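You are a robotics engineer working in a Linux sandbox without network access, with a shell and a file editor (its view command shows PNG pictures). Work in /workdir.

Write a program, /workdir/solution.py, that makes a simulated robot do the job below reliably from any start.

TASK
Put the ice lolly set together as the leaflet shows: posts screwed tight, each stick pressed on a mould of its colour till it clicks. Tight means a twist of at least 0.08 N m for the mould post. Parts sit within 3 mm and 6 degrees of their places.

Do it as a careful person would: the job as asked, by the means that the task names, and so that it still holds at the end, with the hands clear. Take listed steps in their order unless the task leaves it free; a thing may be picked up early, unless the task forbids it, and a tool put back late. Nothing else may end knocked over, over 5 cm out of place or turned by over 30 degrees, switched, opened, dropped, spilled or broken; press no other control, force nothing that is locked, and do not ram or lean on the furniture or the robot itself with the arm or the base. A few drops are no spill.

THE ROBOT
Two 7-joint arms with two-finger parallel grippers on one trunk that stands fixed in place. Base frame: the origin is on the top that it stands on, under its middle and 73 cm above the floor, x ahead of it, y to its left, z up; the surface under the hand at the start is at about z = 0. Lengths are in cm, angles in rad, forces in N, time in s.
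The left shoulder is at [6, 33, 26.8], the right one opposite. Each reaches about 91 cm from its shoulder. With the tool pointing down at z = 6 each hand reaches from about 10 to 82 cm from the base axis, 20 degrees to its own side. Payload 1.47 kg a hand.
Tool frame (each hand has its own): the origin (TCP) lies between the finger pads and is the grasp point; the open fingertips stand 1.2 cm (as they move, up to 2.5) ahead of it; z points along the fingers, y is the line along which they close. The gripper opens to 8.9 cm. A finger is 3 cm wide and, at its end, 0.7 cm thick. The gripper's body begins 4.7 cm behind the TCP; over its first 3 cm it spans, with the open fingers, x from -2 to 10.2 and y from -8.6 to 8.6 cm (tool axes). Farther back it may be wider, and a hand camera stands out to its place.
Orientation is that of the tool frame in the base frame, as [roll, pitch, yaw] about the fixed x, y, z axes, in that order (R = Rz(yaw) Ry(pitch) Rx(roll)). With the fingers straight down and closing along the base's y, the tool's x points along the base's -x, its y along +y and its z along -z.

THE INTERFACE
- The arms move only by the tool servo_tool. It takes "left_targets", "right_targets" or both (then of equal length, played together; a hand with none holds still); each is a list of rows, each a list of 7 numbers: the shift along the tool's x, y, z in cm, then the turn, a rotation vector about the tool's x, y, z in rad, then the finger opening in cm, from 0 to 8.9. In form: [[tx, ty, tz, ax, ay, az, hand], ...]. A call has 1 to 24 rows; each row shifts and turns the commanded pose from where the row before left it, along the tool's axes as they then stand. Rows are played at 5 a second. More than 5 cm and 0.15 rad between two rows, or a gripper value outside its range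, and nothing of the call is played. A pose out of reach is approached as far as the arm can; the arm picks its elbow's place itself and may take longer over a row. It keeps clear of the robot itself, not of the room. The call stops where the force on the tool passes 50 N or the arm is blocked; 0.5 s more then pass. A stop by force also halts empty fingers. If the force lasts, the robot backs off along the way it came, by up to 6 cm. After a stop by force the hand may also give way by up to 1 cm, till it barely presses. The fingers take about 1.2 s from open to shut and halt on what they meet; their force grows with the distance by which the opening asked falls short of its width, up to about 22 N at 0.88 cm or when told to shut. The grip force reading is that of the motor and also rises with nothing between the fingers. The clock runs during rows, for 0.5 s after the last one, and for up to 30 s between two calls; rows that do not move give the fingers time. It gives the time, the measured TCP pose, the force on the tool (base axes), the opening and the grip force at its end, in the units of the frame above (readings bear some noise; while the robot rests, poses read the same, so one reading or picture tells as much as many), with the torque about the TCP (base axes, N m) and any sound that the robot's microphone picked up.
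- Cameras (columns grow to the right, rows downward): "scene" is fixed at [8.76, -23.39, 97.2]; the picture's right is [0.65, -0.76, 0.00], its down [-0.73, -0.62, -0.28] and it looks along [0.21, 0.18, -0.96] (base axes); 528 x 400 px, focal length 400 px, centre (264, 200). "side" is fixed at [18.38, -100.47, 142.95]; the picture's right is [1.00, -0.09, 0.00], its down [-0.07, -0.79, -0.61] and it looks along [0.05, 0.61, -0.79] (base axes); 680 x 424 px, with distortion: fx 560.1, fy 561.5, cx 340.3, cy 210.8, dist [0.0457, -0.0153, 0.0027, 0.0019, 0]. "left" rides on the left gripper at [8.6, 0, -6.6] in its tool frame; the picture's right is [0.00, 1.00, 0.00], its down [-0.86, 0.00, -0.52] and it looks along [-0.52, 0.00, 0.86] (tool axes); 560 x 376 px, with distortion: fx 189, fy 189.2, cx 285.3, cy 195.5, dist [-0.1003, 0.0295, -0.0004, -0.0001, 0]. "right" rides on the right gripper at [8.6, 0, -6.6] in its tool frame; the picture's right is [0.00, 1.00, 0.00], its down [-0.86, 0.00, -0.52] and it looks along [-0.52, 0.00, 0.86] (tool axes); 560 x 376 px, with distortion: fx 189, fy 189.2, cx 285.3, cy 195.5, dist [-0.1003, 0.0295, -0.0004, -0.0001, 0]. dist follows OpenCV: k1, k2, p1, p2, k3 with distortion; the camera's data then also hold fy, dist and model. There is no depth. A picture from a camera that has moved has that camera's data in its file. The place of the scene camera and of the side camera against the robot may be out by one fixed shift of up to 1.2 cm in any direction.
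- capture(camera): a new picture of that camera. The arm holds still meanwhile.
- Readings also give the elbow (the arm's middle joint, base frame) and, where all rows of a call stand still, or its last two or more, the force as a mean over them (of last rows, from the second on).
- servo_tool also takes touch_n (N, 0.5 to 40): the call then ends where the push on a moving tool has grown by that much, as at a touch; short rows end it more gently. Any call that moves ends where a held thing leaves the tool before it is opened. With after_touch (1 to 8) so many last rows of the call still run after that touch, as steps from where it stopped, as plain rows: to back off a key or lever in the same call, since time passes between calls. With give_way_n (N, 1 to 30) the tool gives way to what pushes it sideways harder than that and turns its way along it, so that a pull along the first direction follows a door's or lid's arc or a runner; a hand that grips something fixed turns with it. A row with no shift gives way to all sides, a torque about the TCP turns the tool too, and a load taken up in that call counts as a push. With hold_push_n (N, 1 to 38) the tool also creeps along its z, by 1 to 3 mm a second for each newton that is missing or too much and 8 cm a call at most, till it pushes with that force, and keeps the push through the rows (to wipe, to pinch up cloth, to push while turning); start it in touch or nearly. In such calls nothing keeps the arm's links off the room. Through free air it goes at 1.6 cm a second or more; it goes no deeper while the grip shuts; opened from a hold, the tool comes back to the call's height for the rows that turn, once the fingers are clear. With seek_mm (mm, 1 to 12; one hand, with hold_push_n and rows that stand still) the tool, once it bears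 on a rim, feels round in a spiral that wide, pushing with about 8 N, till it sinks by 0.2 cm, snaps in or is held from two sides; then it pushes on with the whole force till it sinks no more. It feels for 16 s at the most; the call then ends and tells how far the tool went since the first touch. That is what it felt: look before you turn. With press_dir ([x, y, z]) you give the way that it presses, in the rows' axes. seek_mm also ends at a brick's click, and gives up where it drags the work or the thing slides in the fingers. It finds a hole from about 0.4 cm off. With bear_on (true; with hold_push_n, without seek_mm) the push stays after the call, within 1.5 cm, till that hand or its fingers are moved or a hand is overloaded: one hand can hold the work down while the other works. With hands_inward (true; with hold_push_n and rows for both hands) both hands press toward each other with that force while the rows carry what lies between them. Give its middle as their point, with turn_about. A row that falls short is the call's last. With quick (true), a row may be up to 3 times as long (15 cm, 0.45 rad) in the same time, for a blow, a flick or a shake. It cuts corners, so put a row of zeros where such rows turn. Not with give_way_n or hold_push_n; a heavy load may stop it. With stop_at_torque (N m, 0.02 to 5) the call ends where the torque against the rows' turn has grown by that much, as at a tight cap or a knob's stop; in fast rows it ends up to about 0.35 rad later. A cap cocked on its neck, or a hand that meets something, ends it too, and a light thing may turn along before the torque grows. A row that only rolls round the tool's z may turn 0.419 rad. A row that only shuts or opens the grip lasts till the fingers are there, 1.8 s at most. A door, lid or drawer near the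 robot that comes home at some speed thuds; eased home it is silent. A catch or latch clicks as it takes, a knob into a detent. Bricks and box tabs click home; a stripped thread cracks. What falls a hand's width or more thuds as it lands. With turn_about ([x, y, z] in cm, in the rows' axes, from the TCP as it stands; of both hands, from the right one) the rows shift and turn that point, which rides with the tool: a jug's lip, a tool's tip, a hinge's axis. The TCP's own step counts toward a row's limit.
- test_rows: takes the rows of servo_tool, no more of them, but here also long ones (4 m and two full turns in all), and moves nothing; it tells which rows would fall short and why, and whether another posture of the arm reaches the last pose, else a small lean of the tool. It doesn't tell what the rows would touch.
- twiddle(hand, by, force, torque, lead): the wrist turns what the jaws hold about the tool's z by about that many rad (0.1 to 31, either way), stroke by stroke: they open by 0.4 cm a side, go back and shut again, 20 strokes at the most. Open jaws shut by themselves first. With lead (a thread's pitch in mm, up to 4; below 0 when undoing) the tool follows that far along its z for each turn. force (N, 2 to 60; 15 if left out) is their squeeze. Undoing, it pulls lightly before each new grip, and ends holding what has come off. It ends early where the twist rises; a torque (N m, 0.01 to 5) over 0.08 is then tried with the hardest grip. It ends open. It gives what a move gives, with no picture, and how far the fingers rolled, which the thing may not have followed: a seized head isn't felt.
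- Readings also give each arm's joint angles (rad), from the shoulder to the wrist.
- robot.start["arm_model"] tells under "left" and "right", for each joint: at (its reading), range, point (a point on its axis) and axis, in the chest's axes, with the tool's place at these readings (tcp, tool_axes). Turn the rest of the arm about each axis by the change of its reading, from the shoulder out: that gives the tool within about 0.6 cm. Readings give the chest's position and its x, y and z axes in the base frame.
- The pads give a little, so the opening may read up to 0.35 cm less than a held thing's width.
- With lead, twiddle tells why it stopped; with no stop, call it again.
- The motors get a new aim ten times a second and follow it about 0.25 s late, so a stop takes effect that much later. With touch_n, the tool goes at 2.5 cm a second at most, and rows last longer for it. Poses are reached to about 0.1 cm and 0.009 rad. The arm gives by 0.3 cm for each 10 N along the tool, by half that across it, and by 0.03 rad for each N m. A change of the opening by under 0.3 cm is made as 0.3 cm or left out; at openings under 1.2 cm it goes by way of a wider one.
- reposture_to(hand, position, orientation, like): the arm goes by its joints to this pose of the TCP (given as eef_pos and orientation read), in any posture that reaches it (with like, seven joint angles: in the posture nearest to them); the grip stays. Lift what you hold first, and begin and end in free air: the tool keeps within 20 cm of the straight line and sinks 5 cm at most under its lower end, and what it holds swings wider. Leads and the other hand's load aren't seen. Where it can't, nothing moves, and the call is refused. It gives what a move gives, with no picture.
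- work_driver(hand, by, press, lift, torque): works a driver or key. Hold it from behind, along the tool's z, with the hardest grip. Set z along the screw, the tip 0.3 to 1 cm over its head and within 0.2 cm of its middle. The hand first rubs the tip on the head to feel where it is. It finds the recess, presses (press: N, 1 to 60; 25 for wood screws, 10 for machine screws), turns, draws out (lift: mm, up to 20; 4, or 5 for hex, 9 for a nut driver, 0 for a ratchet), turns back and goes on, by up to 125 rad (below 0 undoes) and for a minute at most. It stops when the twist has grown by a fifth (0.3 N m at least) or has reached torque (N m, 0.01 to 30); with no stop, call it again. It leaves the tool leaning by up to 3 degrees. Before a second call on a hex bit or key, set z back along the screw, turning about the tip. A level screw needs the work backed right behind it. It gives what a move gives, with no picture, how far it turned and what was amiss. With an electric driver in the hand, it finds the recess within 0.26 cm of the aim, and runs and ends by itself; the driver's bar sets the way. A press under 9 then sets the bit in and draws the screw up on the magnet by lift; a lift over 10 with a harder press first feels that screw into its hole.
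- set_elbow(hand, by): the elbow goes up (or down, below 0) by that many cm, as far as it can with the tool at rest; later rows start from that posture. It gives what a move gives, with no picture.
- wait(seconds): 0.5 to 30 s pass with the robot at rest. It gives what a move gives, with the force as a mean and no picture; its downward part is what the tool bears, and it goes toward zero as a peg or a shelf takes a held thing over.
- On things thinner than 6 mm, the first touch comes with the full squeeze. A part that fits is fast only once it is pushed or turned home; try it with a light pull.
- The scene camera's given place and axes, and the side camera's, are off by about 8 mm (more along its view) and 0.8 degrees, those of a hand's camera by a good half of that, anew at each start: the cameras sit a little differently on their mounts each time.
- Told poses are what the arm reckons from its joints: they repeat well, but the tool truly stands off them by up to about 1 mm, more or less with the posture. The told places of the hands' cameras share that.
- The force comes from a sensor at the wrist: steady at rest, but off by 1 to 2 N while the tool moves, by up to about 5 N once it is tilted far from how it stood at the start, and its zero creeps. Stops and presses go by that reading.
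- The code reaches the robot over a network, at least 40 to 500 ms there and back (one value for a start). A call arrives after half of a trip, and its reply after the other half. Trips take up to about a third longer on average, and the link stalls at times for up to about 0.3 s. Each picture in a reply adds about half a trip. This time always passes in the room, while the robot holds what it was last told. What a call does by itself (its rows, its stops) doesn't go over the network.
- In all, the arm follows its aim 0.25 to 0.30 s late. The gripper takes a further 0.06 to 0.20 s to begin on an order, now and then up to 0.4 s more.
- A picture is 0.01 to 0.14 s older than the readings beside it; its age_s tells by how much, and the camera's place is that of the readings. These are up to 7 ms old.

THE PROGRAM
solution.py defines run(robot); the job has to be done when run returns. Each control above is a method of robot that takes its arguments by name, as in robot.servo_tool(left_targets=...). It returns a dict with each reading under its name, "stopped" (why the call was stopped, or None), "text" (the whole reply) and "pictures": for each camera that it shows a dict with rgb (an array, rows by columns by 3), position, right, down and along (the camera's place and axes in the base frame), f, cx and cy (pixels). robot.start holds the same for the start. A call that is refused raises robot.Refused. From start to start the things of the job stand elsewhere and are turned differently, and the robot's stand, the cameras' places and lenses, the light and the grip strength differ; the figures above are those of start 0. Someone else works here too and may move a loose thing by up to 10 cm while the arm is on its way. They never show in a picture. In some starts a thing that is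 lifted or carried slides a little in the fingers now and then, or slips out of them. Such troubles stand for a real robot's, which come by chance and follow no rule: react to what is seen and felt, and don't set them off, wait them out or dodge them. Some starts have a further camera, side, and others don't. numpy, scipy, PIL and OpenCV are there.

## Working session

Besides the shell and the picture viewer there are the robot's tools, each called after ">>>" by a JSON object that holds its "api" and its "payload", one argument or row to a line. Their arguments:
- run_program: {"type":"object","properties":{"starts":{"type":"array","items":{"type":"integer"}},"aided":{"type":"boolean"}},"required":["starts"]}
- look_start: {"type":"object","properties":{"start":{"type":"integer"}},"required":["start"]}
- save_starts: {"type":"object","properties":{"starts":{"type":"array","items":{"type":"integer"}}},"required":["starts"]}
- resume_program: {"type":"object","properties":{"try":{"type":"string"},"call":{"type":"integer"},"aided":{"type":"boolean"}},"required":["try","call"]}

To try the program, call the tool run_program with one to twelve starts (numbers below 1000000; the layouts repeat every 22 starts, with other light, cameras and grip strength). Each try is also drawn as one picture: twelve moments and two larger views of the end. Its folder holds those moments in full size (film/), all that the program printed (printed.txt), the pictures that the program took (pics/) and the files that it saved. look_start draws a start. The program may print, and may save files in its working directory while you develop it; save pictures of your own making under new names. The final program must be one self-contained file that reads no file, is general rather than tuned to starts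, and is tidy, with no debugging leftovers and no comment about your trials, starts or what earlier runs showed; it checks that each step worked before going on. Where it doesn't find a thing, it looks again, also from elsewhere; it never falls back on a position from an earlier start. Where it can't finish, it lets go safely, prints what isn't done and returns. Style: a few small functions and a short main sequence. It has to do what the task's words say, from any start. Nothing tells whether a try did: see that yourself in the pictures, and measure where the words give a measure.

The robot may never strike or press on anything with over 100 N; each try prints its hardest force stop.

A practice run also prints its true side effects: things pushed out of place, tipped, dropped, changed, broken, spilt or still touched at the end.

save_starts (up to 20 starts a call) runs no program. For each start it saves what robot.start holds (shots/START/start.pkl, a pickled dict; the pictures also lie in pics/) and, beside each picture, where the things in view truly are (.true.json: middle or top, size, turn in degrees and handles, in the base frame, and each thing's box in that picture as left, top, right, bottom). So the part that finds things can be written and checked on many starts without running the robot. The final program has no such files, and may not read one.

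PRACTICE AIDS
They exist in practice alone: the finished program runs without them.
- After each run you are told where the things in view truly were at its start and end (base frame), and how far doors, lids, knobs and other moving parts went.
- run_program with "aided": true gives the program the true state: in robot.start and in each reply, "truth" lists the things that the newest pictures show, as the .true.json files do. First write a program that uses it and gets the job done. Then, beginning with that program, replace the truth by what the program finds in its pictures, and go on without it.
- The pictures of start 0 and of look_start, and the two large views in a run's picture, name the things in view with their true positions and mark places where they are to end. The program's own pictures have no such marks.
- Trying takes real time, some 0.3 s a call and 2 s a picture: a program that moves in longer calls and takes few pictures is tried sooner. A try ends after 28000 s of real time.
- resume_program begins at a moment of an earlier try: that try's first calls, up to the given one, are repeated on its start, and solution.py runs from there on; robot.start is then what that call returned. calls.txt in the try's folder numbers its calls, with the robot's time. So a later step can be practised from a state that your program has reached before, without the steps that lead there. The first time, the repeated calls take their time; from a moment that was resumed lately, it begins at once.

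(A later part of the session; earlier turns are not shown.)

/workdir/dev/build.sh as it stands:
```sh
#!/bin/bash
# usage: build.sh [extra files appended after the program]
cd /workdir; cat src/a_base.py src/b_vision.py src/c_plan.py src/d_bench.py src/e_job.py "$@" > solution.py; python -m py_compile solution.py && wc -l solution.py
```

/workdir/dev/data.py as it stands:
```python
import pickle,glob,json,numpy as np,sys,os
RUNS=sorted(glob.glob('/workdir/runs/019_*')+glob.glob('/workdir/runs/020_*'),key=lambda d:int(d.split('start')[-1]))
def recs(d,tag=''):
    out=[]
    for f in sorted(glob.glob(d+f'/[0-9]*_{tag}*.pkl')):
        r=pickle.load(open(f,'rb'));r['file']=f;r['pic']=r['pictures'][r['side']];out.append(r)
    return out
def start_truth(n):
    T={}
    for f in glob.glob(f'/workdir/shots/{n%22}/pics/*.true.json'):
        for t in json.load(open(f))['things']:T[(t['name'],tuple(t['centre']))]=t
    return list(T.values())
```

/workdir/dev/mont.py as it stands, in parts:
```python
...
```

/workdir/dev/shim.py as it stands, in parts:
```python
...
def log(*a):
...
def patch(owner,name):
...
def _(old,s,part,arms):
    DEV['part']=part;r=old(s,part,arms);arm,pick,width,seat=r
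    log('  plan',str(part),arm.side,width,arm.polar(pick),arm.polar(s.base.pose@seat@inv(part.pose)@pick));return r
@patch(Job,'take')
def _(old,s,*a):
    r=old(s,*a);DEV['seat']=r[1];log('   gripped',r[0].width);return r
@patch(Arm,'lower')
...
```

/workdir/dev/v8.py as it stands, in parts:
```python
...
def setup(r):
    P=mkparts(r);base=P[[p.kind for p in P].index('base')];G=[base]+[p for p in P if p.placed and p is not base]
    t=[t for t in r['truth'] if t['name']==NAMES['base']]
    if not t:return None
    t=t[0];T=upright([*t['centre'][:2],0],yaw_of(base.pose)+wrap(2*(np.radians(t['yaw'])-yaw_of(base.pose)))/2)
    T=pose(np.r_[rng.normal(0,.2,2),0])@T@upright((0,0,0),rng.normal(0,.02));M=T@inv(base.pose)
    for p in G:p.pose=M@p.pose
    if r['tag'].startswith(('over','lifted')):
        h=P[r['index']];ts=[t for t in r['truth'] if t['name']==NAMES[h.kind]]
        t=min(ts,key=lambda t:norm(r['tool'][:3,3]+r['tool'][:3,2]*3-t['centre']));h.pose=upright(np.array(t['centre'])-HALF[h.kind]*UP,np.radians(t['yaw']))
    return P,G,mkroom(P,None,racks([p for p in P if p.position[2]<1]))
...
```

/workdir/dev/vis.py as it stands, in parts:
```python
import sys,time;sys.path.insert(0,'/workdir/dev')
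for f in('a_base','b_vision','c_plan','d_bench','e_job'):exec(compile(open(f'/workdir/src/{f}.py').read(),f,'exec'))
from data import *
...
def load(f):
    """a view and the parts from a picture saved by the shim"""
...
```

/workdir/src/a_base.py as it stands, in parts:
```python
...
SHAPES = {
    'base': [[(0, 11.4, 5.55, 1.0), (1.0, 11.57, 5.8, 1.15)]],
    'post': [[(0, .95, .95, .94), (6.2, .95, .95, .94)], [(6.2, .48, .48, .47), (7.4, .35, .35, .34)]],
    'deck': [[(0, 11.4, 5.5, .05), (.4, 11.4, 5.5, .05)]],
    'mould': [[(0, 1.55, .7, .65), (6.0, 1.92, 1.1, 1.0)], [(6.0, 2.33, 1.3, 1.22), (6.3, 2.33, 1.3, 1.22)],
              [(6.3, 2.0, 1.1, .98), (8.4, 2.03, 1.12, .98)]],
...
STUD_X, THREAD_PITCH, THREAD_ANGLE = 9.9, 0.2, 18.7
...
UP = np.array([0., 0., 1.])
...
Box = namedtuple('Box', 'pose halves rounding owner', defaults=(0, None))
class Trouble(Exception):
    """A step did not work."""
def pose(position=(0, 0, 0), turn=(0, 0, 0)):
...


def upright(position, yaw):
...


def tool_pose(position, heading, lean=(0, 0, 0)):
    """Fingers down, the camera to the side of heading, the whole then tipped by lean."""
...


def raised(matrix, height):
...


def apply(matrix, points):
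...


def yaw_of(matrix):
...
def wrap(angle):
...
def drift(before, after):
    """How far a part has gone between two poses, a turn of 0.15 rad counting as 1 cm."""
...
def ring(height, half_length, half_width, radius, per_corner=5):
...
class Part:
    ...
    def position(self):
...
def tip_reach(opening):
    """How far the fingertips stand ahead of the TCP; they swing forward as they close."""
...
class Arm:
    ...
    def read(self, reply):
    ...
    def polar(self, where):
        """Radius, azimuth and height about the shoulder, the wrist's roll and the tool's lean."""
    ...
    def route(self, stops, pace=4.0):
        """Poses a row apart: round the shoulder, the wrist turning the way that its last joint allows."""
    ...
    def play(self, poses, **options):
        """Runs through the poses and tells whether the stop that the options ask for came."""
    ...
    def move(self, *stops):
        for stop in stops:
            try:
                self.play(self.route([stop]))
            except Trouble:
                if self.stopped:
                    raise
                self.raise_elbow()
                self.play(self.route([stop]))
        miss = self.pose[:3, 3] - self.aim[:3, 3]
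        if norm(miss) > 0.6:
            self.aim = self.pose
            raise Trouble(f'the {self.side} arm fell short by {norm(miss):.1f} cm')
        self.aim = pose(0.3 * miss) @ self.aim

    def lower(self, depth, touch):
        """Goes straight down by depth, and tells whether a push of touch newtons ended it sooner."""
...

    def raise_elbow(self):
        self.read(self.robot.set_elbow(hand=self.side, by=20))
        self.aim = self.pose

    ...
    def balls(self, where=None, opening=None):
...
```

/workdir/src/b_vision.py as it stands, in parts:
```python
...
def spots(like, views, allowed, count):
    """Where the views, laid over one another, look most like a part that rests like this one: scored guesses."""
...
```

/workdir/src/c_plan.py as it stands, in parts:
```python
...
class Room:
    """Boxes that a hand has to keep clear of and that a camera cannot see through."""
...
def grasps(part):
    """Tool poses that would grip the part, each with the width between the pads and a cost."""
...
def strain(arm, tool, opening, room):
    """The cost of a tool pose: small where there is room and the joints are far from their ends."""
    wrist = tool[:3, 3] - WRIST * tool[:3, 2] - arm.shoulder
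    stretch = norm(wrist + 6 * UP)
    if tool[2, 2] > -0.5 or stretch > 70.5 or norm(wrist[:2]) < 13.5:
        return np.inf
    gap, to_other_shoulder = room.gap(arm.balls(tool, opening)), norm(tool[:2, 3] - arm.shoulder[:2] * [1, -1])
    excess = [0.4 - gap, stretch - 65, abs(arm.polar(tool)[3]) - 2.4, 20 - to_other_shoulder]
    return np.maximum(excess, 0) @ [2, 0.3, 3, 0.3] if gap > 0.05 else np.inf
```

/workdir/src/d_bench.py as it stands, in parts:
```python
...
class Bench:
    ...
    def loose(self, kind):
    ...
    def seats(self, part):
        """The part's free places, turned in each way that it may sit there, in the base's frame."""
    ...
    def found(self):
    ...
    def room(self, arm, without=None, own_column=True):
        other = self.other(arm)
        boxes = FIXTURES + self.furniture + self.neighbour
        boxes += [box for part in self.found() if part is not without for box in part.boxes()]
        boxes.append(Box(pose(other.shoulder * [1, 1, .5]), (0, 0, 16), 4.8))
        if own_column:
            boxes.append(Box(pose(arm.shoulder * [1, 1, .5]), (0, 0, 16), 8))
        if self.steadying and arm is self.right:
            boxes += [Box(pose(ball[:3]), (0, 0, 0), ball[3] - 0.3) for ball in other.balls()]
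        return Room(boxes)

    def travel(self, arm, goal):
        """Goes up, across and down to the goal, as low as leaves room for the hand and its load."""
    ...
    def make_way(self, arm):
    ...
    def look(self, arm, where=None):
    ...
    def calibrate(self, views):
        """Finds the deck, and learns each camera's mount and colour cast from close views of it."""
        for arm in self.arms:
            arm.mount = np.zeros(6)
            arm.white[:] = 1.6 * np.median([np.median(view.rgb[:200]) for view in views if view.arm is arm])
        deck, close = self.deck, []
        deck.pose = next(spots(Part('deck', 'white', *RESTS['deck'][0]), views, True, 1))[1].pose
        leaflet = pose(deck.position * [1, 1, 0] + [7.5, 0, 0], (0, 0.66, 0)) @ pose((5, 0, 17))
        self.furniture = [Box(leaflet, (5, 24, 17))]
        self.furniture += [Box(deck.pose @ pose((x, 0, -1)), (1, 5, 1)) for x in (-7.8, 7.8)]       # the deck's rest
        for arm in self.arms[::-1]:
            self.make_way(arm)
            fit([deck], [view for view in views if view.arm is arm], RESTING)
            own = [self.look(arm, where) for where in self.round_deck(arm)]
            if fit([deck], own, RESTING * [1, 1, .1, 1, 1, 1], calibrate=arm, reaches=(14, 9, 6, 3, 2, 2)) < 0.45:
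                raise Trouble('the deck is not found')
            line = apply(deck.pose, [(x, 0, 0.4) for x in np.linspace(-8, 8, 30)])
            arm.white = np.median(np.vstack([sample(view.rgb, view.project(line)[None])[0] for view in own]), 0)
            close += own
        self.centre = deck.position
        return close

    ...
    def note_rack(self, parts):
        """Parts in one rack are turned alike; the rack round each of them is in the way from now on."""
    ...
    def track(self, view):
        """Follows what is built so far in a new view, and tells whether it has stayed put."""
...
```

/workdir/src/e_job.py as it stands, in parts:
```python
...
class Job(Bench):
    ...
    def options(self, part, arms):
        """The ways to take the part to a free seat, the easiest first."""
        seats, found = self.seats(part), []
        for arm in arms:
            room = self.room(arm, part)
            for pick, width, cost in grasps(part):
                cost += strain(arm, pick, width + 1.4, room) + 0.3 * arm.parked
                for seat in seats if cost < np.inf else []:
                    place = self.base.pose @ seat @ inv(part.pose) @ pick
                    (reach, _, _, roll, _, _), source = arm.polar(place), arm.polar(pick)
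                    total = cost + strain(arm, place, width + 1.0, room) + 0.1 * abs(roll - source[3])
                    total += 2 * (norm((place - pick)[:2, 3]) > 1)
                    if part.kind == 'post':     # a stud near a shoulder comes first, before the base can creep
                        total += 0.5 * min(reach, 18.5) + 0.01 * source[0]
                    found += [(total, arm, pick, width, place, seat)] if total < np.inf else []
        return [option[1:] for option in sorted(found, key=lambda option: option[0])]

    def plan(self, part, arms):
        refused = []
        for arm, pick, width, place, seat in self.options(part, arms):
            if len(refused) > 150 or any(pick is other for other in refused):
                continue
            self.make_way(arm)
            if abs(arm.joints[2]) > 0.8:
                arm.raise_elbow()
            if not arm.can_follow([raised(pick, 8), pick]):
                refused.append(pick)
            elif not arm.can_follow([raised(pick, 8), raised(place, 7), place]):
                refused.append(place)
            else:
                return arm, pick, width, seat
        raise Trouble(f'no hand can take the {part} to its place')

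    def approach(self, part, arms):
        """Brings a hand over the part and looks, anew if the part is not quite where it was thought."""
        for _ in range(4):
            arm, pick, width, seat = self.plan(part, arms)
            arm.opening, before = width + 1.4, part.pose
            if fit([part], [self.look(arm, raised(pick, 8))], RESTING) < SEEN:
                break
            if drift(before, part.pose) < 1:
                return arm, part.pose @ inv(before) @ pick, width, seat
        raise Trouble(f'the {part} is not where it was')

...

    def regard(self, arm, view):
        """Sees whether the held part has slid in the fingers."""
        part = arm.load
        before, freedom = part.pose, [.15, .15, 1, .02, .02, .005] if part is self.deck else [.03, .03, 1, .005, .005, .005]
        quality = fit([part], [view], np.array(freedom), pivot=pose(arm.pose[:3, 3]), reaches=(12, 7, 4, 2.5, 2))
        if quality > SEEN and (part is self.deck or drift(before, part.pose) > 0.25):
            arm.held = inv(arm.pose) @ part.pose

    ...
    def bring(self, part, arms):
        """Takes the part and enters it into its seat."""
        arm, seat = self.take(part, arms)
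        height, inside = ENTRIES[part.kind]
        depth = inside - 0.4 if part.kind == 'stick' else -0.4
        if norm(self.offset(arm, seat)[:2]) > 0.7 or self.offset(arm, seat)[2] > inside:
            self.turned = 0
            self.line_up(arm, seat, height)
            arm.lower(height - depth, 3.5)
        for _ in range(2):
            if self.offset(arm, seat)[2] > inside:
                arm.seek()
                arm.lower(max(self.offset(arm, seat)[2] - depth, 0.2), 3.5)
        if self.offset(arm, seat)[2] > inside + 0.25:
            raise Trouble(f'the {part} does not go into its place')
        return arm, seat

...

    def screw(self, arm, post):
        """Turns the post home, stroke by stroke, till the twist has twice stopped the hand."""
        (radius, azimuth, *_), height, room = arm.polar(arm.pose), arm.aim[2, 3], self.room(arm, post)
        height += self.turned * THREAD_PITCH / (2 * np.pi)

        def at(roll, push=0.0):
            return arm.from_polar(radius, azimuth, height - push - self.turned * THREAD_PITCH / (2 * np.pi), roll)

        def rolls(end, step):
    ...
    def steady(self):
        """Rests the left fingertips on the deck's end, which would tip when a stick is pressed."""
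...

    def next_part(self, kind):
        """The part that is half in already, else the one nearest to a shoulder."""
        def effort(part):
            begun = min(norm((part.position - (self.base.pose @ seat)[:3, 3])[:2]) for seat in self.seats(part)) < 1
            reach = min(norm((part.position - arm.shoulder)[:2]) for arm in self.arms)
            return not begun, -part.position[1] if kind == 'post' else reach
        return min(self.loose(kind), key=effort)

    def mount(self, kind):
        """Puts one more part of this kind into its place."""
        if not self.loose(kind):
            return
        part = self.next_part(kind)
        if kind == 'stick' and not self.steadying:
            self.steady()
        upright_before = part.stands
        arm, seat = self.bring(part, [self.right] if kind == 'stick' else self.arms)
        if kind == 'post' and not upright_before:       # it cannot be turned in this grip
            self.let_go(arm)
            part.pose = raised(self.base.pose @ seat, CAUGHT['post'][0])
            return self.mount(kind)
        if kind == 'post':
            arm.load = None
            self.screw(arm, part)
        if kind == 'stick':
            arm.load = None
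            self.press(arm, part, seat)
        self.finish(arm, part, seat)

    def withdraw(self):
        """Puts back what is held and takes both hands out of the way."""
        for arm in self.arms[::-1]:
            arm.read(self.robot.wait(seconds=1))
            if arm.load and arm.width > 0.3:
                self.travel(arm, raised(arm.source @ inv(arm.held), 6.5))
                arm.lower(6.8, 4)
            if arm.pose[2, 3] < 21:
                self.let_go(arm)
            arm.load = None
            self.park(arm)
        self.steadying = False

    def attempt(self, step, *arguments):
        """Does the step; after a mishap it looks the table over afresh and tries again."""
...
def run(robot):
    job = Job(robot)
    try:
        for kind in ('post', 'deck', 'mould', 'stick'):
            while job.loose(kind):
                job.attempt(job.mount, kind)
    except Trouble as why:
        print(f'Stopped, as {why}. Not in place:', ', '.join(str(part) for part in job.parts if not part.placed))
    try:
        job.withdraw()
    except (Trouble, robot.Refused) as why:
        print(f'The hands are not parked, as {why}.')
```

View /workdir/v/a.png

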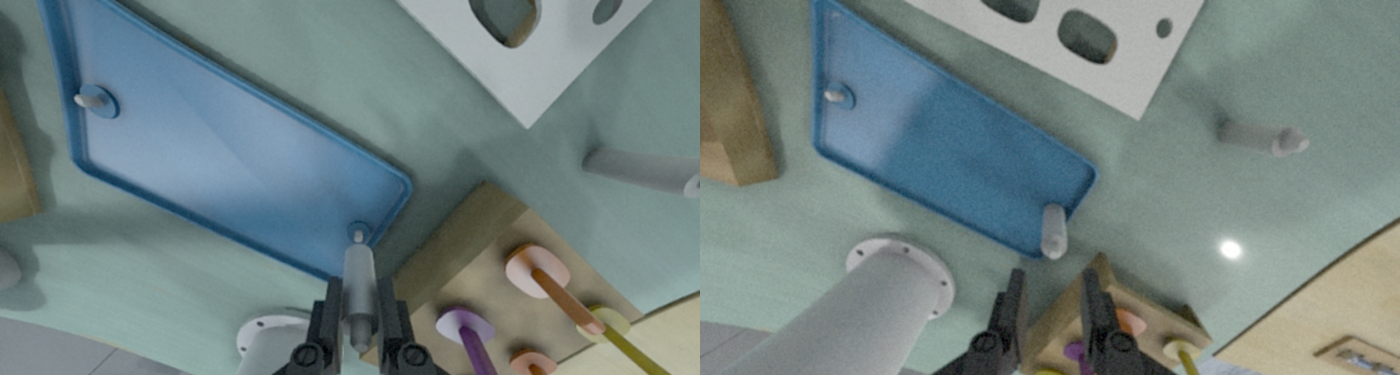

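```bash
cd /workdir; python - <<'E'
def sub(f,a,b):
    s=open(f).read(); assert s.count(a)==1,(f,a); open(f,'w').write(s.replace(a,b))
def between(f,a,b,new):
    s=open(f).read();i=s.index(a);j=s.index(b,i);open(f,'w').write(s[:i]+new+s[j:])
A,B,C,D,E=[f'src/{x}.py' for x in('a_base','b_vision','c_plan','d_bench','e_job')]
sub(A,"""                self.raise_elbow()
""","""                self.shift_elbow(-5 if self.joints[3] > 3 else 20)      # a folded arm gets nearer with its elbow out
""")
sub(A,"""    def raise_elbow(self):
        self.read(self.robot.set_elbow(hand=self.side, by=20))""","""    def shift_elbow(self, by):
        self.read(self.robot.set_elbow(hand=self.side, by=by))""")
sub(E,"arm.raise_elbow()","arm.shift_elbow(20)")
between(C,"    stretch = norm(wrist + 6 * UP)","XXXX" if 0 else "    return np.maximum(excess","""    stretch, fold = norm(wrist + 6 * UP), np.hypot(max(norm(wrist[:2]) - 7.6, 0), wrist[2])
    if tool[2, 2] > -0.5 or stretch > 70.5 or fold < 10.5 or norm(wrist[:2]) < 13.5:
        return np.inf
    gap, to_other_shoulder = room.gap(arm.balls(tool, opening)), norm(tool[:2, 3] - arm.shoulder[:2] * [1, -1])
    excess = [0.4 - gap, stretch - 65, 13.5 - fold, abs(arm.polar(tool)[3]) - 2.4, 28 - to_other_shoulder]
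""")
sub(C,"[2, 0.3, 3, 0.3]","[2, 0.3, 0.5, 3, 0.3]")
sub(E,"""                    if part.kind == 'post':     # a stud near a shoulder comes first, before the base can creep
                        total += 0.5 * min(reach, 18.5) + 0.01 * source[0]
""","""                    total += 0.02 * (reach + source[0]) * (part.kind == 'post')
""")
sub(D,"""        deck.pose = next(spots(Part('deck', 'white', *RESTS['deck'][0]), views, True, 1))[1].pose
""","""        by_arm = {arm: [view for view in views if view.arm is arm] for arm in self.arms}
        guesses = [guess for _, guess in spots(Part('deck', 'white', *RESTS['deck'][0]), views, True, 5)]
        deck.pose = max(guesses, key=lambda guess: sum(fit([guess], own, RESTING) for own in by_arm.values())).pose
""")
sub(D,"fit([deck], [view for view in views if view.arm is arm], RESTING)","fit([deck], by_arm[arm], RESTING)")
sub(E,"""    def screw(self, arm, post):""",'''    def clear_of_shoulder(self, arm):
        """The least move of the base, within the room it has, that takes its studs out of the arm's blind zone."""
        rim = ring(1.9, *SHAPES['base'][0][-1][1:], 2)
        rim = np.vstack([rim + share * (np.roll(rim, 1, axis=0) - rim) for share in np.arange(0, 1, 0.1)])
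        room = self.room(arm, self.base, own_column=False)

        def cost(move):
            where = pose((*move[:2], 0)) @ self.base.pose @ upright((0, 0, 0), move[2])
            studs = apply(where, [(STUD_X, 0, 0), (-STUD_X, 0, 0)]) - arm.shoulder
            gap = room.gap(np.c_[apply(where, rim), np.full(len(rim), 0.8)])
            return 4 * max(0, 20.5 - norm(studs[:, :2], axis=1).min()) + 8 * max(0, -gap) + norm(move * [1, 1, 8])

        moves = np.array(list(itertools.product(np.arange(0, 4.1, .5), range(-2, 3), np.arange(-.4, .41, .05))))
        *shift, turn = min(moves, key=cost)
        return pose((*shift, 0)) @ self.base.pose @ upright((0, 0, 0), turn)

    def slide_base(self):
        """Where the base lies too near a shoulder, two fingertips on it draw it out a little."""
        arm = min(self.arms, key=lambda arm: norm(self.base.position - arm.shoulder))
        for _ in range(3):
            goal, room = self.clear_of_shoulder(arm), self.room(arm, self.base)
            if drift(self.base.pose, goal) < 1.2:
                return
            holds = [tool_pose((x, -2.5, 0.5), -np.pi / 2, (lean, 0, 0)) @ pose((-1.5, 0, -tip_reach(8.9)))
                     for x in (0, 3, -3) for lean in (0.1, 0.2, 0.3)]
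            hold = min(holds, key=lambda h: sum(strain(arm, at @ h, 8.9, room) for at in (self.base.pose, goal)))
            self.make_way(arm)
            arm.opening = 8.9
            self.travel(arm, raised(self.base.pose @ hold, 1.5))
            if not arm.lower(2.5, 4):
                raise Trouble('the base is not felt where it was')
            arm.play(arm.route([goal @ inv(self.base.pose) @ raised(arm.aim, -0.1)], 0.4))
            self.base.pose = goal
            self.track(self.look(arm, raised(arm.aim, 12)))

    def screw(self, arm, post):''')
between(E,"    def next_part(self, kind):","    def mount(self","""    def next_part(self, kind, arms):
        \"\"\"A part that is half in already, else the nearest to a shoulder of those that can be taken.\"\"\"
        def effort(part):
            begun = min(norm((part.position - (self.base.pose @ seat)[:3, 3])[:2]) for seat in self.seats(part)) < 1
            reach = min(norm((part.position - arm.shoulder)[:2]) for arm in self.arms)
            return not begun, -part.position[1] if kind == 'post' else reach

        for part in sorted(self.loose(kind), key=effort):
            if self.plan(part, arms):
                return part
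        raise Trouble(f'no hand can take a {kind} to its place')

""")
sub(E,"""        raise Trouble(f'no hand can take the {part} to its place')

    def approach""","""        return None

    def approach""")
sub(E,"""            arm, pick, width, seat = self.plan(part, arms)
            arm.opening""","""            if not (plan := self.plan(part, arms)):
                break
            arm, pick, width, seat = plan
            arm.opening""")
sub(E,"f'the {part} is not where it was'","f'the {part} cannot be taken where it was'")
sub(E,"""        if not self.loose(kind):
            return
        part = self.next_part(kind)
        if kind == 'stick' and not self.steadying:
            self.steady()
        upright_before = part.stands
        arm, seat = self.bring(part, [self.right] if kind == 'stick' else self.arms)
""","""        if not self.loose(kind):
            return
        if kind == 'stick' and not self.steadying:
            self.steady()
        arms = [self.right] if kind == 'stick' else self.arms
        part = self.next_part(kind, arms)
        upright_before = part.stands
        arm, seat = self.bring(part, arms)
""")
sub(E,"""            if arm.load and arm.width > 0.3:
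""","""            if arm.load and arm.width > 0.3 and not self.entered(arm):
""")
sub(E,"""    def regard(self""","""    def entered(self, arm):
        part, seat = self.pending
        offset = self.offset(arm, seat)
        return norm(offset[:2]) < 0.7 and offset[2] < ENTRIES[part.kind][1]

    def regard(self""")
sub(E,"""        if norm(self.offset(arm, seat)[:2]) > 0.7 or self.offset(arm, seat)[2] > inside:
""","""        if not self.entered(arm):
""")
sub(E,"""    try:
        for kind in ('post'""","""    try:
        job.attempt(job.slide_base)
        for kind in ('post'""")
sub('dev/shim.py',"r=old(s,part,arms);arm,pick,width,seat=r\n","r=old(s,part,arms)\n    if not r:log('  NOPLAN',str(part),part.position);return r\n    if any(f.name=='next_part' for f in traceback.extract_stack()):return r\n    arm,pick,width,seat=r\n")
open('dev/shim.py','a').write("""@patch(Job,'clear_of_shoulder')
def _(old,s,arm):
    g=old(s,arm);log('  SLIDE',s.base.position,float(np.degrees(yaw_of(s.base.pose))),'->',g[:2,3],float(np.degrees(yaw_of(g))));return g
""")
E
cat > dev/w10.py <<'E'
from vis import *
for d in sorted(glob.glob('runs/027_*')):
    f=sorted(glob.glob(d+'/*_approach.pkl'))[0];v,job,part=load(f);job.centre=job.deck.position
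    deck=job.deck;job.furniture=[Box(pose(deck.position*[1,1,0]+[7.5,0,0],(0,.66,0))@pose((5,0,17)),(5,24,17))]+[Box(deck.pose@pose((x,0,-1)),(1,5,1)) for x in(-7.8,7.8)]
    for k in('mould','stick'):job.note_rack(job.loose(k))
    arm=job.right;t=time.time();g=job.clear_of_shoulder(arm);R=lambda T:norm((apply(T,[(9.9,0,0),(-9.9,0,0)])-arm.shoulder)[:,:2],axis=1).min()
    print(d[-2:],(g-job.base.pose)[:2,3],np.degrees(wrap(yaw_of(g)-yaw_of(job.base.pose))).round(),R(job.base.pose).round(1),R(g).round(1),round(time.time()-t,1),end=' ')
    room=job.room(arm,job.base)
    holds=[tool_pose((x,-2.5,.5),-np.pi/2,(lean,0,0))@pose((-1.5,0,-tip_reach(8.9))) for x in(0,3,-3) for lean in(.1,.2,.3)]
    print(np.array([sum(strain(arm,at@h,8.9,room) for at in(job.base.pose,g)) for h in holds]),(job.base.pose@holds[2])[:3,2],(job.base.pose@holds[2])[:3,0])
    if d[-2:] in('42','39'):
        for kind in('mould','stick'):
          p=min(job.loose(kind),key=lambda p:min(norm(p.position-a.shoulder) for a in job.arms));arm=min(job.arms,key=lambda a:norm(p.position-a.shoulder))
          for alone in(0,1):
            for rr in(8,7,6):
                boxes=FIXTURES+job.furniture+[b for q in job.found() if q is not p and not(alone and q.kind==kind) for b in q.boxes()]+[Box(pose(arm.shoulder*[1,1,.5]),(0,0,16),rr)];room=Room(boxes)
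                o=sorted((round(float(c+strain(arm,T,w+1.4,room)),1),w,round(float(np.degrees(np.arccos(-T[2,2])))),round(float(arm.polar(T)[3]),1)) for T,w,c in grasps(p))
                print('  ',kind,alone,rr,[x for x in o if x[0]<99][:4])
E
python dev/w10.py
```

```text
24 [0. 0.] 0.0 28.2 28.2 0.1 [0. 0. 0. 0. 0. 0. 0. 0. 0.] [-0.3  -0.02 -0.96] [ 0.95  0.05 -0.3 ]
29 [1. 0.] 11.0 17.5 20.5 0.2 [0. 0. 0. 0. 0. 0. 0. 0. 0.] [-0.29 -0.02 -0.96] [ 0.95  0.08 -0.3 ]
30 [1. 0.] 6.0 18.8 20.6 0.1 [0. 0. 0. 0. 0. 0. 0. 0. 0.] [-0.29  0.06 -0.96] [ 0.94 -0.19 -0.3 ]
32 [1.5 1. ] 0.0 18.8 20.5 0.1 [0.44 0.   0.   0.4  0.   0.   0.25 0.   0.  ] [-0.29  0.02 -0.96] [ 0.95 -0.07 -0.3 ]
33 [0. 0.] 0.0 27.9 27.9 0.2 [0. 0. 0. 0. 0. 0. 0. 0. 0.] [-0.3  -0.   -0.96] [ 0.96  0.01 -0.3 ]
34 [2. 2.] -20.0 14.4 20.5 0.1 [0.42 0.   0.   1.01 0.   0.   0.   0.   0.  ] [-0.26 -0.15 -0.96] [ 0.83  0.48 -0.3 ]
35 [2.5 0. ] 20.0 14.9 20.9 0.1 [0.   0.   0.   0.   0.   0.   0.24 0.   0.  ] [-0.29  0.05 -0.96] [ 0.94 -0.16 -0.3 ]
38 [0. 0.] 0.0 21.3 21.3 0.1 [0. 0. 0. 0. 0. 0. 0. 0. 0.] [-0.29 -0.04 -0.96] [ 0.95  0.13 -0.3 ]
39 [0. 0.] 0.0 30.3 30.3 0.2 [0. 0. 0. 0. 0. 0. 0. 0. 0.] [-0.25  0.16 -0.96] [ 0.79 -0.53 -0.3 ]
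   mould 0 8 [(1.2, 4.05, 20, -0.3), (2.1, 2.3, 58, -1.9), (2.1, 2.3, 58, 1.2), (3.6, 4.05, 45, 2.9)]
   mould 0 7 [(1.2, 4.05, 20, -0.3), (1.6, 2.3, 45, -1.9), (1.6, 2.3, 45, 1.3), (2.0, 2.3, 58, -1.9)]
   mould 0 6 [(1.2, 4.05, 20, -0.3), (1.3, 2.3, 32, -1.9), (1.3, 2.3, 32, 1.3), (1.6, 2.3, 45, -1.9)]
   mould 1 8 [(1.2, 4.05, 20, -0.3), (1.6, 4.05, 32, -0.2), (2.1, 2.3, 58, -1.9), (2.1, 2.3, 58, 1.2)]
   mould 1 7 [(1.2, 4.05, 20, -0.3), (1.6, 2.3, 45, -1.9), (1.6, 2.3, 45, 1.3), (1.6, 4.05, 32, -0.2)]
   mould 1 6 [(1.2, 4.05, 20, -0.3), (1.3, 2.3, 32, -1.9), (1.3, 2.3, 32, 1.3), (1.6, 2.3, 45, -1.9)]
   stick 0 8 [(1.9, 1.6, 20, -0.1)]
   stick 0 7 [(1.9, 1.6, 20, -0.1), (3.9, 1.6, 45, 3.0)]
   stick 0 6 [(1.9, 1.6, 20, -0.1), (2.5, 1.6, 10, -0.1), (3.9, 1.6, 45, 3.0)]
   stick 1 8 [(1.6, 1.6, 32, -0.1), (1.8, 1.6, 20, -0.1), (2.3, 1.6, 45, -0.1), (4.4, 1.6, 58, 3.0)]
   stick 1 7 [(1.2, 1.6, 20, -0.1), (1.6, 1.6, 32, -0.1), (2.3, 1.6, 45, -0.1), (3.9, 1.6, 45, 3.0)]
   stick 1 6 [(1.2, 1.6, 20, -0.1), (1.6, 1.6, 32, -0.1), (1.9, 0.8, 45, -1.8), (1.9, 0.8, 45, 1.4)]
42 [0. 0.] 0.0 30.2 30.2 0.2 [0. 0. 0. 0. 0. 0. 0. 0. 0.] [-0.25  0.15 -0.96] [ 0.82 -0.49 -0.3 ]
   mould 0 8 []
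   mould 0 7 [(1.2, 4.05, 20, 0.0), (4.2, 4.05, 45, -3.1)]
   mould 0 6 [(1.2, 4.05, 20, 0.0), (3.0, 4.05, 10, 0.0), (4.2, 4.05, 45, -3.1)]
   mould 1 8 [(1.6, 4.05, 32, 0.0), (2.1, 4.05, 45, 0.0), (2.8, 4.05, 58, 0.0), (4.7, 4.05, 58, -3.1)]
   mould 1 7 [(1.2, 4.05, 20, 0.0), (1.6, 4.05, 32, 0.0), (2.1, 4.05, 45, 0.0), (2.8, 4.05, 58, 0.0)]
   mould 1 6 [(1.2, 4.05, 20, 0.0), (1.6, 4.05, 32, 0.0), (2.1, 4.05, 45, 0.0), (2.8, 4.05, 58, 0.0)]
   stick 0 8 [(1.4, 1.6, 10, 0.2), (1.5, 0.8, 32, 1.8), (1.8, 1.6, 20, 0.2), (3.6, 1.6, 45, -2.9)]
   stick 0 7 [(1.1, 0.8, 32, 1.8), (1.4, 1.6, 10, 0.2), (1.5, 0.8, 20, 1.8), (1.7, 0.8, 20, -1.3)]
   stick 0 6 [(1.1, 0.8, 32, 1.8), (1.4, 1.6, 10, 0.2), (1.5, 0.8, 20, 1.8), (1.7, 0.8, 20, -1.3)]
   stick 1 8 [(1.2, 1.6, 20, 0.2), (1.4, 1.6, 10, 0.2), (1.5, 0.8, 32, -1.3), (1.5, 0.8, 32, 1.8)]
   stick 1 7 [(1.1, 0.8, 32, -1.3), (1.1, 0.8, 32, 1.8), (1.2, 1.6, 20, 0.2), (1.4, 1.6, 10, 0.2)]
   stick 1 6 [(1.1, 0.8, 32, -1.3), (1.1, 0.8, 32, 1.8), (1.2, 1.6, 20, 0.2), (1.4, 1.6, 10, 0.2)]
```

```bash
cd /workdir; sed -i 's/boxes.append(Box(pose(arm.shoulder \* \[1, 1, .5\]), (0, 0, 16), 8))/boxes.append(Box(pose(arm.shoulder * [1, 1, .5]), (0, 0, 16), 7))/' src/d_bench.py; sed -i 's/np.arange(-.4, .41, .05)/np.arange(-.3, .31, .05)/' src/e_job.py; python dev/w10.py | grep "^[0-9]" | cut -c1-45; dev/build.sh dev/shim.py
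```

```text
24 [0. 0.] 0.0 28.2 28.2 0.1 [0. 0. 0. 0. 0. 
29 [1. 0.] 11.0 17.5 20.5 0.1 [0. 0. 0. 0. 0.
30 [1. 0.] 6.0 18.8 20.6 0.1 [0. 0. 0. 0. 0. 
32 [1.5 1. ] 0.0 18.8 20.5 0.1 [0.44 0.   0. 
33 [0. 0.] 0.0 27.9 27.9 0.1 [0. 0. 0. 0. 0. 
34 [2.5 2. ] -17.0 14.4 20.5 0.1 [0.42 0.   0
35 [3. 0.] 17.0 14.9 20.9 0.1 [0.   0.   0.  
38 [0. 0.] 0.0 21.3 21.3 0.1 [0. 0. 0. 0. 0. 
39 [0. 0.] 0.0 30.3 30.3 0.1 [0. 0. 0. 0. 0. 
42 [0. 0.] 0.0 30.2 30.2 0.1 [0. 0. 0. 0. 0. 
1181 solution.py
```

>>> {"api": "run_program", "payload": {
  "starts": [34,35,29,30,38,42],
  "aided": true
}}

```text
start 34: the program ran to its end; ended at 752 s after 497 calls; force stops 0; side effects: none; picture: runs/029_start34/film.png
truly, at the start (base frame, cm): mould base middle [23.2, -33.7, 1.0], turned -60.0 degrees; mould deck middle [41.5, -29.2, 2.2], turned -92.0 degrees; lolly mould middle [15.6, -6.2, 4.8], turned -99.0 degrees; lolly mould middle [23.0, 1.7, 4.8], turned -99.0 degrees; lolly mould middle [17.0, 2.6, 4.8], turned -99.0 degrees; lolly mould middle [27.4, -8.2, 4.8], turned -99.0 degrees; lolly mould middle [28.9, 0.7, 4.8], turned -99.0 degrees; lolly mould middle [21.5, -7.2, 4.8], turned -99.0 degrees; mould post middle [43.9, -14.0, 3.7], turned 89.0 degrees; mould post middle [41.6, -46.2, 3.7], turned 59.0 degrees; lolly stick middle [23.1, -53.7, 5.9], turned -84.0 degrees; lolly stick middle [18.1, -63.2, 5.9], turned -84.0 degrees; lolly stick middle [24.0, -62.6, 5.9], turned -84.0 degrees; lolly stick middle [11.2, -54.9, 5.9], turned -84.0 degrees; lolly stick middle [12.1, -63.8, 5.9], turned -84.0 degrees; lolly stick middle [17.1, -54.3, 5.9], turned -84.0 degrees
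truly, at the end (base frame, cm): mould base middle [25.2, -32.5, 1.0], turned -70.0 degrees; mould deck middle [25.3, -32.5, 7.2], turned -70.0 degrees; lolly mould middle [25.8, -26.4, 5.6], turned -69.0 degrees; lolly mould middle [20.9, -28.1, 5.6], turned -71.0 degrees; lolly mould middle [27.7, -31.6, 5.6], turned 110.0 degrees; lolly mould middle [22.8, -33.3, 5.6], turned -70.0 degrees; lolly mould middle [29.7, -36.9, 5.6], turned 109.0 degrees; lolly mould middle [24.8, -38.7, 5.6], turned 110.0 degrees; mould post middle [21.8, -23.2, 4.5], turned 104.0 degrees; mould post middle [28.5, -41.8, 4.5], turned 42.0 degrees; lolly stick middle [20.9, -28.1, 9.3], turned -70.0 degrees; lolly stick middle [25.8, -26.3, 9.3], turned -70.0 degrees; lolly stick middle [27.7, -31.6, 9.3], turned -70.0 degrees; lolly stick middle [22.8, -33.3, 9.4], turned -70.0 degrees; lolly stick middle [29.7, -37.0, 9.3], turned -70.0 degrees; lolly stick middle [24.8, -38.7, 9.3], turned -70.0 degrees

start 35: the program ran to its end; ended at 680 s after 453 calls; force stops 0; side effects: none; picture: runs/029_start35/film.png
truly, at the start (base frame, cm): mould base middle [22.7, -23.2, 1.0], turned -100.0 degrees; mould deck middle [40.8, -22.3, 2.2], turned -88.0 degrees; lolly mould middle [14.9, 0.9, 4.8], turned -70.0 degrees; lolly mould middle [17.5, 11.4, 4.8], turned -70.0 degrees; lolly mould middle [11.9, 9.4, 4.8], turned -70.0 degrees; lolly mould middle [26.2, 5.0, 4.8], turned -70.0 degrees; lolly mould middle [23.1, 13.5, 4.8], turned -70.0 degrees; lolly mould middle [20.6, 3.0, 4.8], turned -70.0 degrees; mould post middle [44.8, -1.2, 3.7], turned 82.0 degrees; mould post middle [46.4, -41.1, 3.7], turned 79.0 degrees; lolly stick middle [29.7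, -41.9, 5.9], turned -86.0 degrees; lolly stick middle [24.4, -51.3, 5.9], turned -86.0 degrees; lolly stick middle [30.4, -50.9, 5.9], turned -86.0 degrees; lolly stick middle [17.8, -42.7, 5.9], turned -86.0 degrees; lolly stick middle [18.4, -51.7, 5.9], turned -86.0 degrees; lolly stick middle [23.7, -42.3, 5.9], turned -86.0 degrees
truly, at the end (base frame, cm): mould base middle [26.4, -23.0, 1.0], turned -80.0 degrees; mould deck middle [26.4, -23.0, 7.2], turned -80.0 degrees; lolly mould middle [22.9, -18.0, 5.6], turned -82.0 degrees; lolly mould middle [27.9, -17.1, 5.6], turned -82.0 degrees; lolly mould middle [23.9, -23.6, 5.6], turned -80.0 degrees; lolly mould middle [29.0, -22.6, 5.6], turned -78.0 degrees; lolly mould middle [24.9, -29.0, 5.6], turned -80.0 degrees; lolly mould middle [30.0, -28.2, 5.6], turned -80.0 degrees; mould post middle [24.6, -13.3, 4.5], turned 80.0 degrees; mould post middle [28.1, -32.8, 4.5], turned 118.0 degrees; lolly stick middle [27.9, -17.0, 9.3], turned -80.0 degrees; lolly stick middle [22.9, -18.0, 9.3], turned -79.0 degrees; lolly stick middle [23.9, -23.6, 9.3], turned -80.0 degrees; lolly stick middle [29.1, -22.7, 9.3], turned -78.0 degrees; lolly stick middle [24.9, -29.0, 9.3], turned -79.0 degrees; lolly stick middle [30.0, -28.2, 9.3], turned -80.0 degrees

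start 29: the program ran to its end; ended at 334 s after 203 calls; force stops 0; side effects: none; picture: runs/029_start29/film.png
truly, at the start (base frame, cm): mould base middle [22.7, -20.9, 1.0], turned -85.0 degrees; mould deck middle [41.6, -23.4, 2.2], turned -90.0 degrees; lolly mould middle [11.3, -3.1, 4.8], turned -84.0 degrees; lolly mould middle [16.3, 6.5, 4.8], turned -84.0 degrees; lolly mould middle [10.4, 5.8, 4.8], turned -84.0 degrees; lolly mould middle [23.3, -1.8, 4.8], turned -84.0 degrees; lolly mould middle [22.3, 7.1, 4.8], turned -84.0 degrees; lolly mould middle [17.3, -2.5, 4.8], turned -84.0 degrees; mould post middle [39.1, -8.5, 3.7], turned 111.0 degrees; mould post middle [38.8, -42.4, 3.7], turned 95.0 degrees; lolly stick middle [30.1, -39.8, 5.9], turned -90.0 degrees; lolly stick middle [24.1, -48.8, 5.9], turned -90.0 degrees; lolly stick middle [30.1, -48.8, 5.9], turned -90.0 degrees; lolly stick middle [18.1, -39.7, 5.9], turned -90.0 degrees; lolly stick middle [18.1, -48.7, 5.9], turned -90.0 degrees; lolly stick middle [24.1, -39.8, 5.9], turned -90.0 degrees
truly, at the end (base frame, cm): mould base middle [23.4, -20.3, 1.0], turned -75.0 degrees; mould deck middle [41.6, -23.4, 2.2], turned -90.0 degrees; lolly mould middle [11.3, -3.1, 4.8], turned -84.0 degrees; lolly mould middle [16.3, 6.5, 4.8], turned -84.0 degrees; lolly mould middle [10.4, 5.8, 4.8], turned -84.0 degrees; lolly mould middle [23.3, -1.8, 4.8], turned -84.0 degrees; lolly mould middle [22.3, 7.1, 4.8], turned -84.0 degrees; lolly mould middle [17.3, -2.5, 4.8], turned -84.0 degrees; mould post middle [25.9, -29.8, 4.5], turned 102.0 degrees; mould post middle [23.3, -15.7, 1.4], turned 105.0 degrees; lolly stick middle [30.1, -39.8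, 5.9], turned -90.0 degrees; lolly stick middle [24.1, -48.8, 5.9], turned -90.0 degrees; lolly stick middle [30.1, -48.8, 5.9], turned -90.0 degrees; lolly stick middle [18.1, -39.7, 5.9], turned -90.0 degrees; lolly stick middle [18.1, -48.7, 5.9], turned -90.0 degrees; lolly stick middle [24.1, -39.8, 5.9], turned -90.0 degrees
Stopped, as no hand can take a post to its place. Not in place: white deck, orange mould, orange mould, yellow mould, yellow mould, purple mould, purple mould, orange stick, orange stick, yellow stick, yellow stick, purple stick, purple stick, grey post

start 30: the program ran to its end; ended at 655 s after 424 calls; force stops 0; side effects: none; picture: runs/029_start30/film.png
truly, at the start (base frame, cm): mould base middle [24.3, -32.7, 1.0], turned -102.0 degrees; mould deck middle [43.3, -30.9, 2.2], turned -91.0 degrees; lolly mould middle [18.6, -9.6, 4.8], turned -102.0 degrees; lolly mould middle [26.4, -2.1, 4.8], turned -102.0 degrees; lolly mould middle [20.5, -0.8, 4.8], turned -102.0 degrees; lolly mould middle [30.3, -12.2, 4.8], turned -102.0 degrees; lolly mould middle [32.2, -3.4, 4.8], turned -102.0 degrees; lolly mould middle [24.4, -10.9, 4.8], turned -102.0 degrees; mould post middle [40.9, -6.8, 3.7], turned 66.0 degrees; mould post middle [47.4, -46.9, 3.7], turned 87.0 degrees; lolly stick middle [26.1, -52.2, 5.9], turned -96.0 degrees; lolly stick middle [19.3, -60.5, 5.9], turned -96.0 degrees; lolly stick middle [25.2, -61.1, 5.9], turned -96.0 degrees; lolly stick middle [14.2, -51.0, 5.9], turned -96.0 degrees; lolly stick middle [13.3, -60.0, 5.9], turned -96.0 degrees; lolly stick middle [20.1, -51.6, 5.9], turned -96.0 degrees
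truly, at the end (base frame, cm): mould base middle [26.7, -32.7, 1.0], turned -97.0 degrees; mould deck middle [26.7, -32.7, 7.2], turned -98.0 degrees; lolly mould middle [24.8, -26.8, 5.6], turned -97.0 degrees; lolly mould middle [30.0, -27.4, 5.6], turned -98.0 degrees; lolly mould middle [24.0, -32.4, 5.6], turned -97.0 degrees; lolly mould middle [29.3, -33.0, 5.6], turned -97.0 degrees; lolly mould middle [23.4, -37.8, 5.6], turned -98.0 degrees; lolly mould middle [28.5, -38.6, 5.6], turned -97.0 degrees; mould post middle [25.4, -42.5, 4.5], turned 26.0 degrees; mould post middle [27.9, -22.9, 4.5], turned 116.0 degrees; lolly stick middle [30.0, -27.4, 9.4], turned -98.0 degrees; lolly stick middle [24.9, -26.8, 9.3], turned -97.0 degrees; lolly stick middle [24.1, -32.5, 9.3], turned -97.0 degrees; lolly stick middle [29.3, -33.0, 9.3], turned -97.0 degrees; lolly stick middle [28.5, -38.5, 9.3], turned -97.0 degrees; lolly stick middle [23.4, -37.9, 9.3], turned -98.0 degrees

start 38: the program ran to its end; ended at 654 s after 414 calls; force stops 0; side effects: none; picture: runs/029_start38/film.png
truly, at the start (base frame, cm): mould base middle [21.8, -10.2, 1.0], turned -82.0 degrees; mould deck middle [38.3, -9.5, 2.2], turned -94.0 degrees; lolly mould middle [13.7, 11.6, 4.8], turned -87.0 degrees; lolly mould middle [19.2, 20.9, 4.8], turned -87.0 degrees; lolly mould middle [13.2, 20.5, 4.8], turned -87.0 degrees; lolly mould middle [25.7, 12.2, 4.8], turned -87.0 degrees; lolly mould middle [25.2, 21.2, 4.8], turned -87.0 degrees; lolly mould middle [19.7, 11.9, 4.8], turned -87.0 degrees; mould post middle [46.4, 8.7, 3.7], turned 109.0 degrees; mould post middle [43.2, -32.5, 3.7], turned 94.0 degrees; lolly stick middle [30.3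, -29.1, 5.9], turned -77.0 degrees; lolly stick middle [26.4, -39.2, 5.9], turned -77.0 degrees; lolly stick middle [32.2, -37.9, 5.9], turned -77.0 degrees; lolly stick middle [18.6, -31.7, 5.9], turned -77.0 degrees; lolly stick middle [20.5, -40.5, 5.9], turned -77.0 degrees; lolly stick middle [24.4, -30.4, 5.9], turned -77.0 degrees
truly, at the end (base frame, cm): mould base middle [22.4, -10.4, 1.0], turned -77.0 degrees; mould deck middle [22.4, -10.5, 7.2], turned -77.0 degrees; lolly mould middle [18.5, -5.7, 5.6], turned -77.0 degrees; lolly mould middle [23.6, -4.3, 5.6], turned -78.0 degrees; lolly mould middle [25.0, -9.9, 5.6], turned -77.0 degrees; lolly mould middle [19.8, -11.0, 5.6], turned -77.0 degrees; lolly mould middle [26.2, -15.4, 5.6], turned -77.0 degrees; lolly mould middle [21.1, -16.5, 5.6], turned -77.0 degrees; mould post middle [20.2, -0.7, 4.5], turned 67.0 degrees; mould post middle [24.6, -20.0, 4.5], turned 103.0 degrees; lolly stick middle [18.5, -5.6, 9.3], turned -76.0 degrees; lolly stick middle [23.6, -4.4, 9.4], turned -77.0 degrees; lolly stick middle [19.7, -10.9, 9.3], turned -77.0 degrees; lolly stick middle [25.0, -9.8, 9.3], turned -77.0 degrees; lolly stick middle [26.2, -15.3, 9.3], turned -76.0 degrees; lolly stick middle [21.1, -16.6, 9.3], turned -77.0 degrees

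start 42: the program ran to its end; ended at 707 s after 434 calls; force stops 0; side effects: none; picture: runs/029_start42/film.png
truly, at the start (base frame, cm): mould base middle [23.9, 2.8, 1.0], turned -120.0 degrees; mould deck middle [43.4, -1.5, 2.2], turned -94.0 degrees; lolly mould middle [16.4, 23.5, 4.8], turned -92.0 degrees; lolly mould middle [22.7, 32.3, 4.8], turned -92.0 degrees; lolly mould middle [16.7, 32.5, 4.8], turned -92.0 degrees; lolly mould middle [28.4, 23.1, 4.8], turned -92.0 degrees; lolly mould middle [28.7, 32.1, 4.8], turned -92.0 degrees; lolly mould middle [22.4, 23.3, 4.8], turned -92.0 degrees; mould post middle [40.8, 13.8, 3.7], turned 53.0 degrees; mould post middle [48.3, -18.6, 3.7], turned 76.0 degrees; lolly stick middle [29.3, -23.3, 5.9], turned -58.0 degrees; lolly stick middle [29.0, -34.1, 5.9], turned -58.0 degrees; lolly stick middle [34.1, -31.0, 5.9], turned -58.0 degrees; lolly stick middle [19.1, -29.7, 5.9], turned -58.0 degrees; lolly stick middle [23.9, -37.3, 5.9], turned -58.0 degrees; lolly stick middle [24.2, -26.5, 5.9], turned -58.0 degrees
truly, at the end (base frame, cm): mould base middle [24.6, 2.7, 1.0], turned -116.0 degrees; mould deck middle [24.6, 2.7, 7.2], turned -116.0 degrees; lolly mould middle [24.8, 8.9, 5.6], turned -116.0 degrees; lolly mould middle [29.5, 6.6, 5.6], turned -116.0 degrees; lolly mould middle [26.9, 1.5, 5.6], turned -117.0 degrees; lolly mould middle [22.3, 3.9, 5.6], turned -116.0 degrees; lolly mould middle [19.8, -1.2, 5.6], turned -116.0 degrees; lolly mould middle [24.4, -3.6, 5.6], turned -117.0 degrees; mould post middle [28.9, 11.6, 4.5], turned 53.0 degrees; mould post middle [20.2, -6.2, 4.5], turned 139.0 degrees; lolly stick middle [29.5, 6.7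, 9.3], turned 64.0 degrees; lolly stick middle [24.8, 9.0, 9.3], turned 64.0 degrees; lolly stick middle [22.3, 3.9, 9.3], turned 64.0 degrees; lolly stick middle [26.9, 1.5, 9.4], turned -116.0 degrees; lolly stick middle [19.8, -1.1, 9.3], turned 64.0 degrees; lolly stick middle [24.5, -3.5, 9.3], turned 63.0 degrees
```

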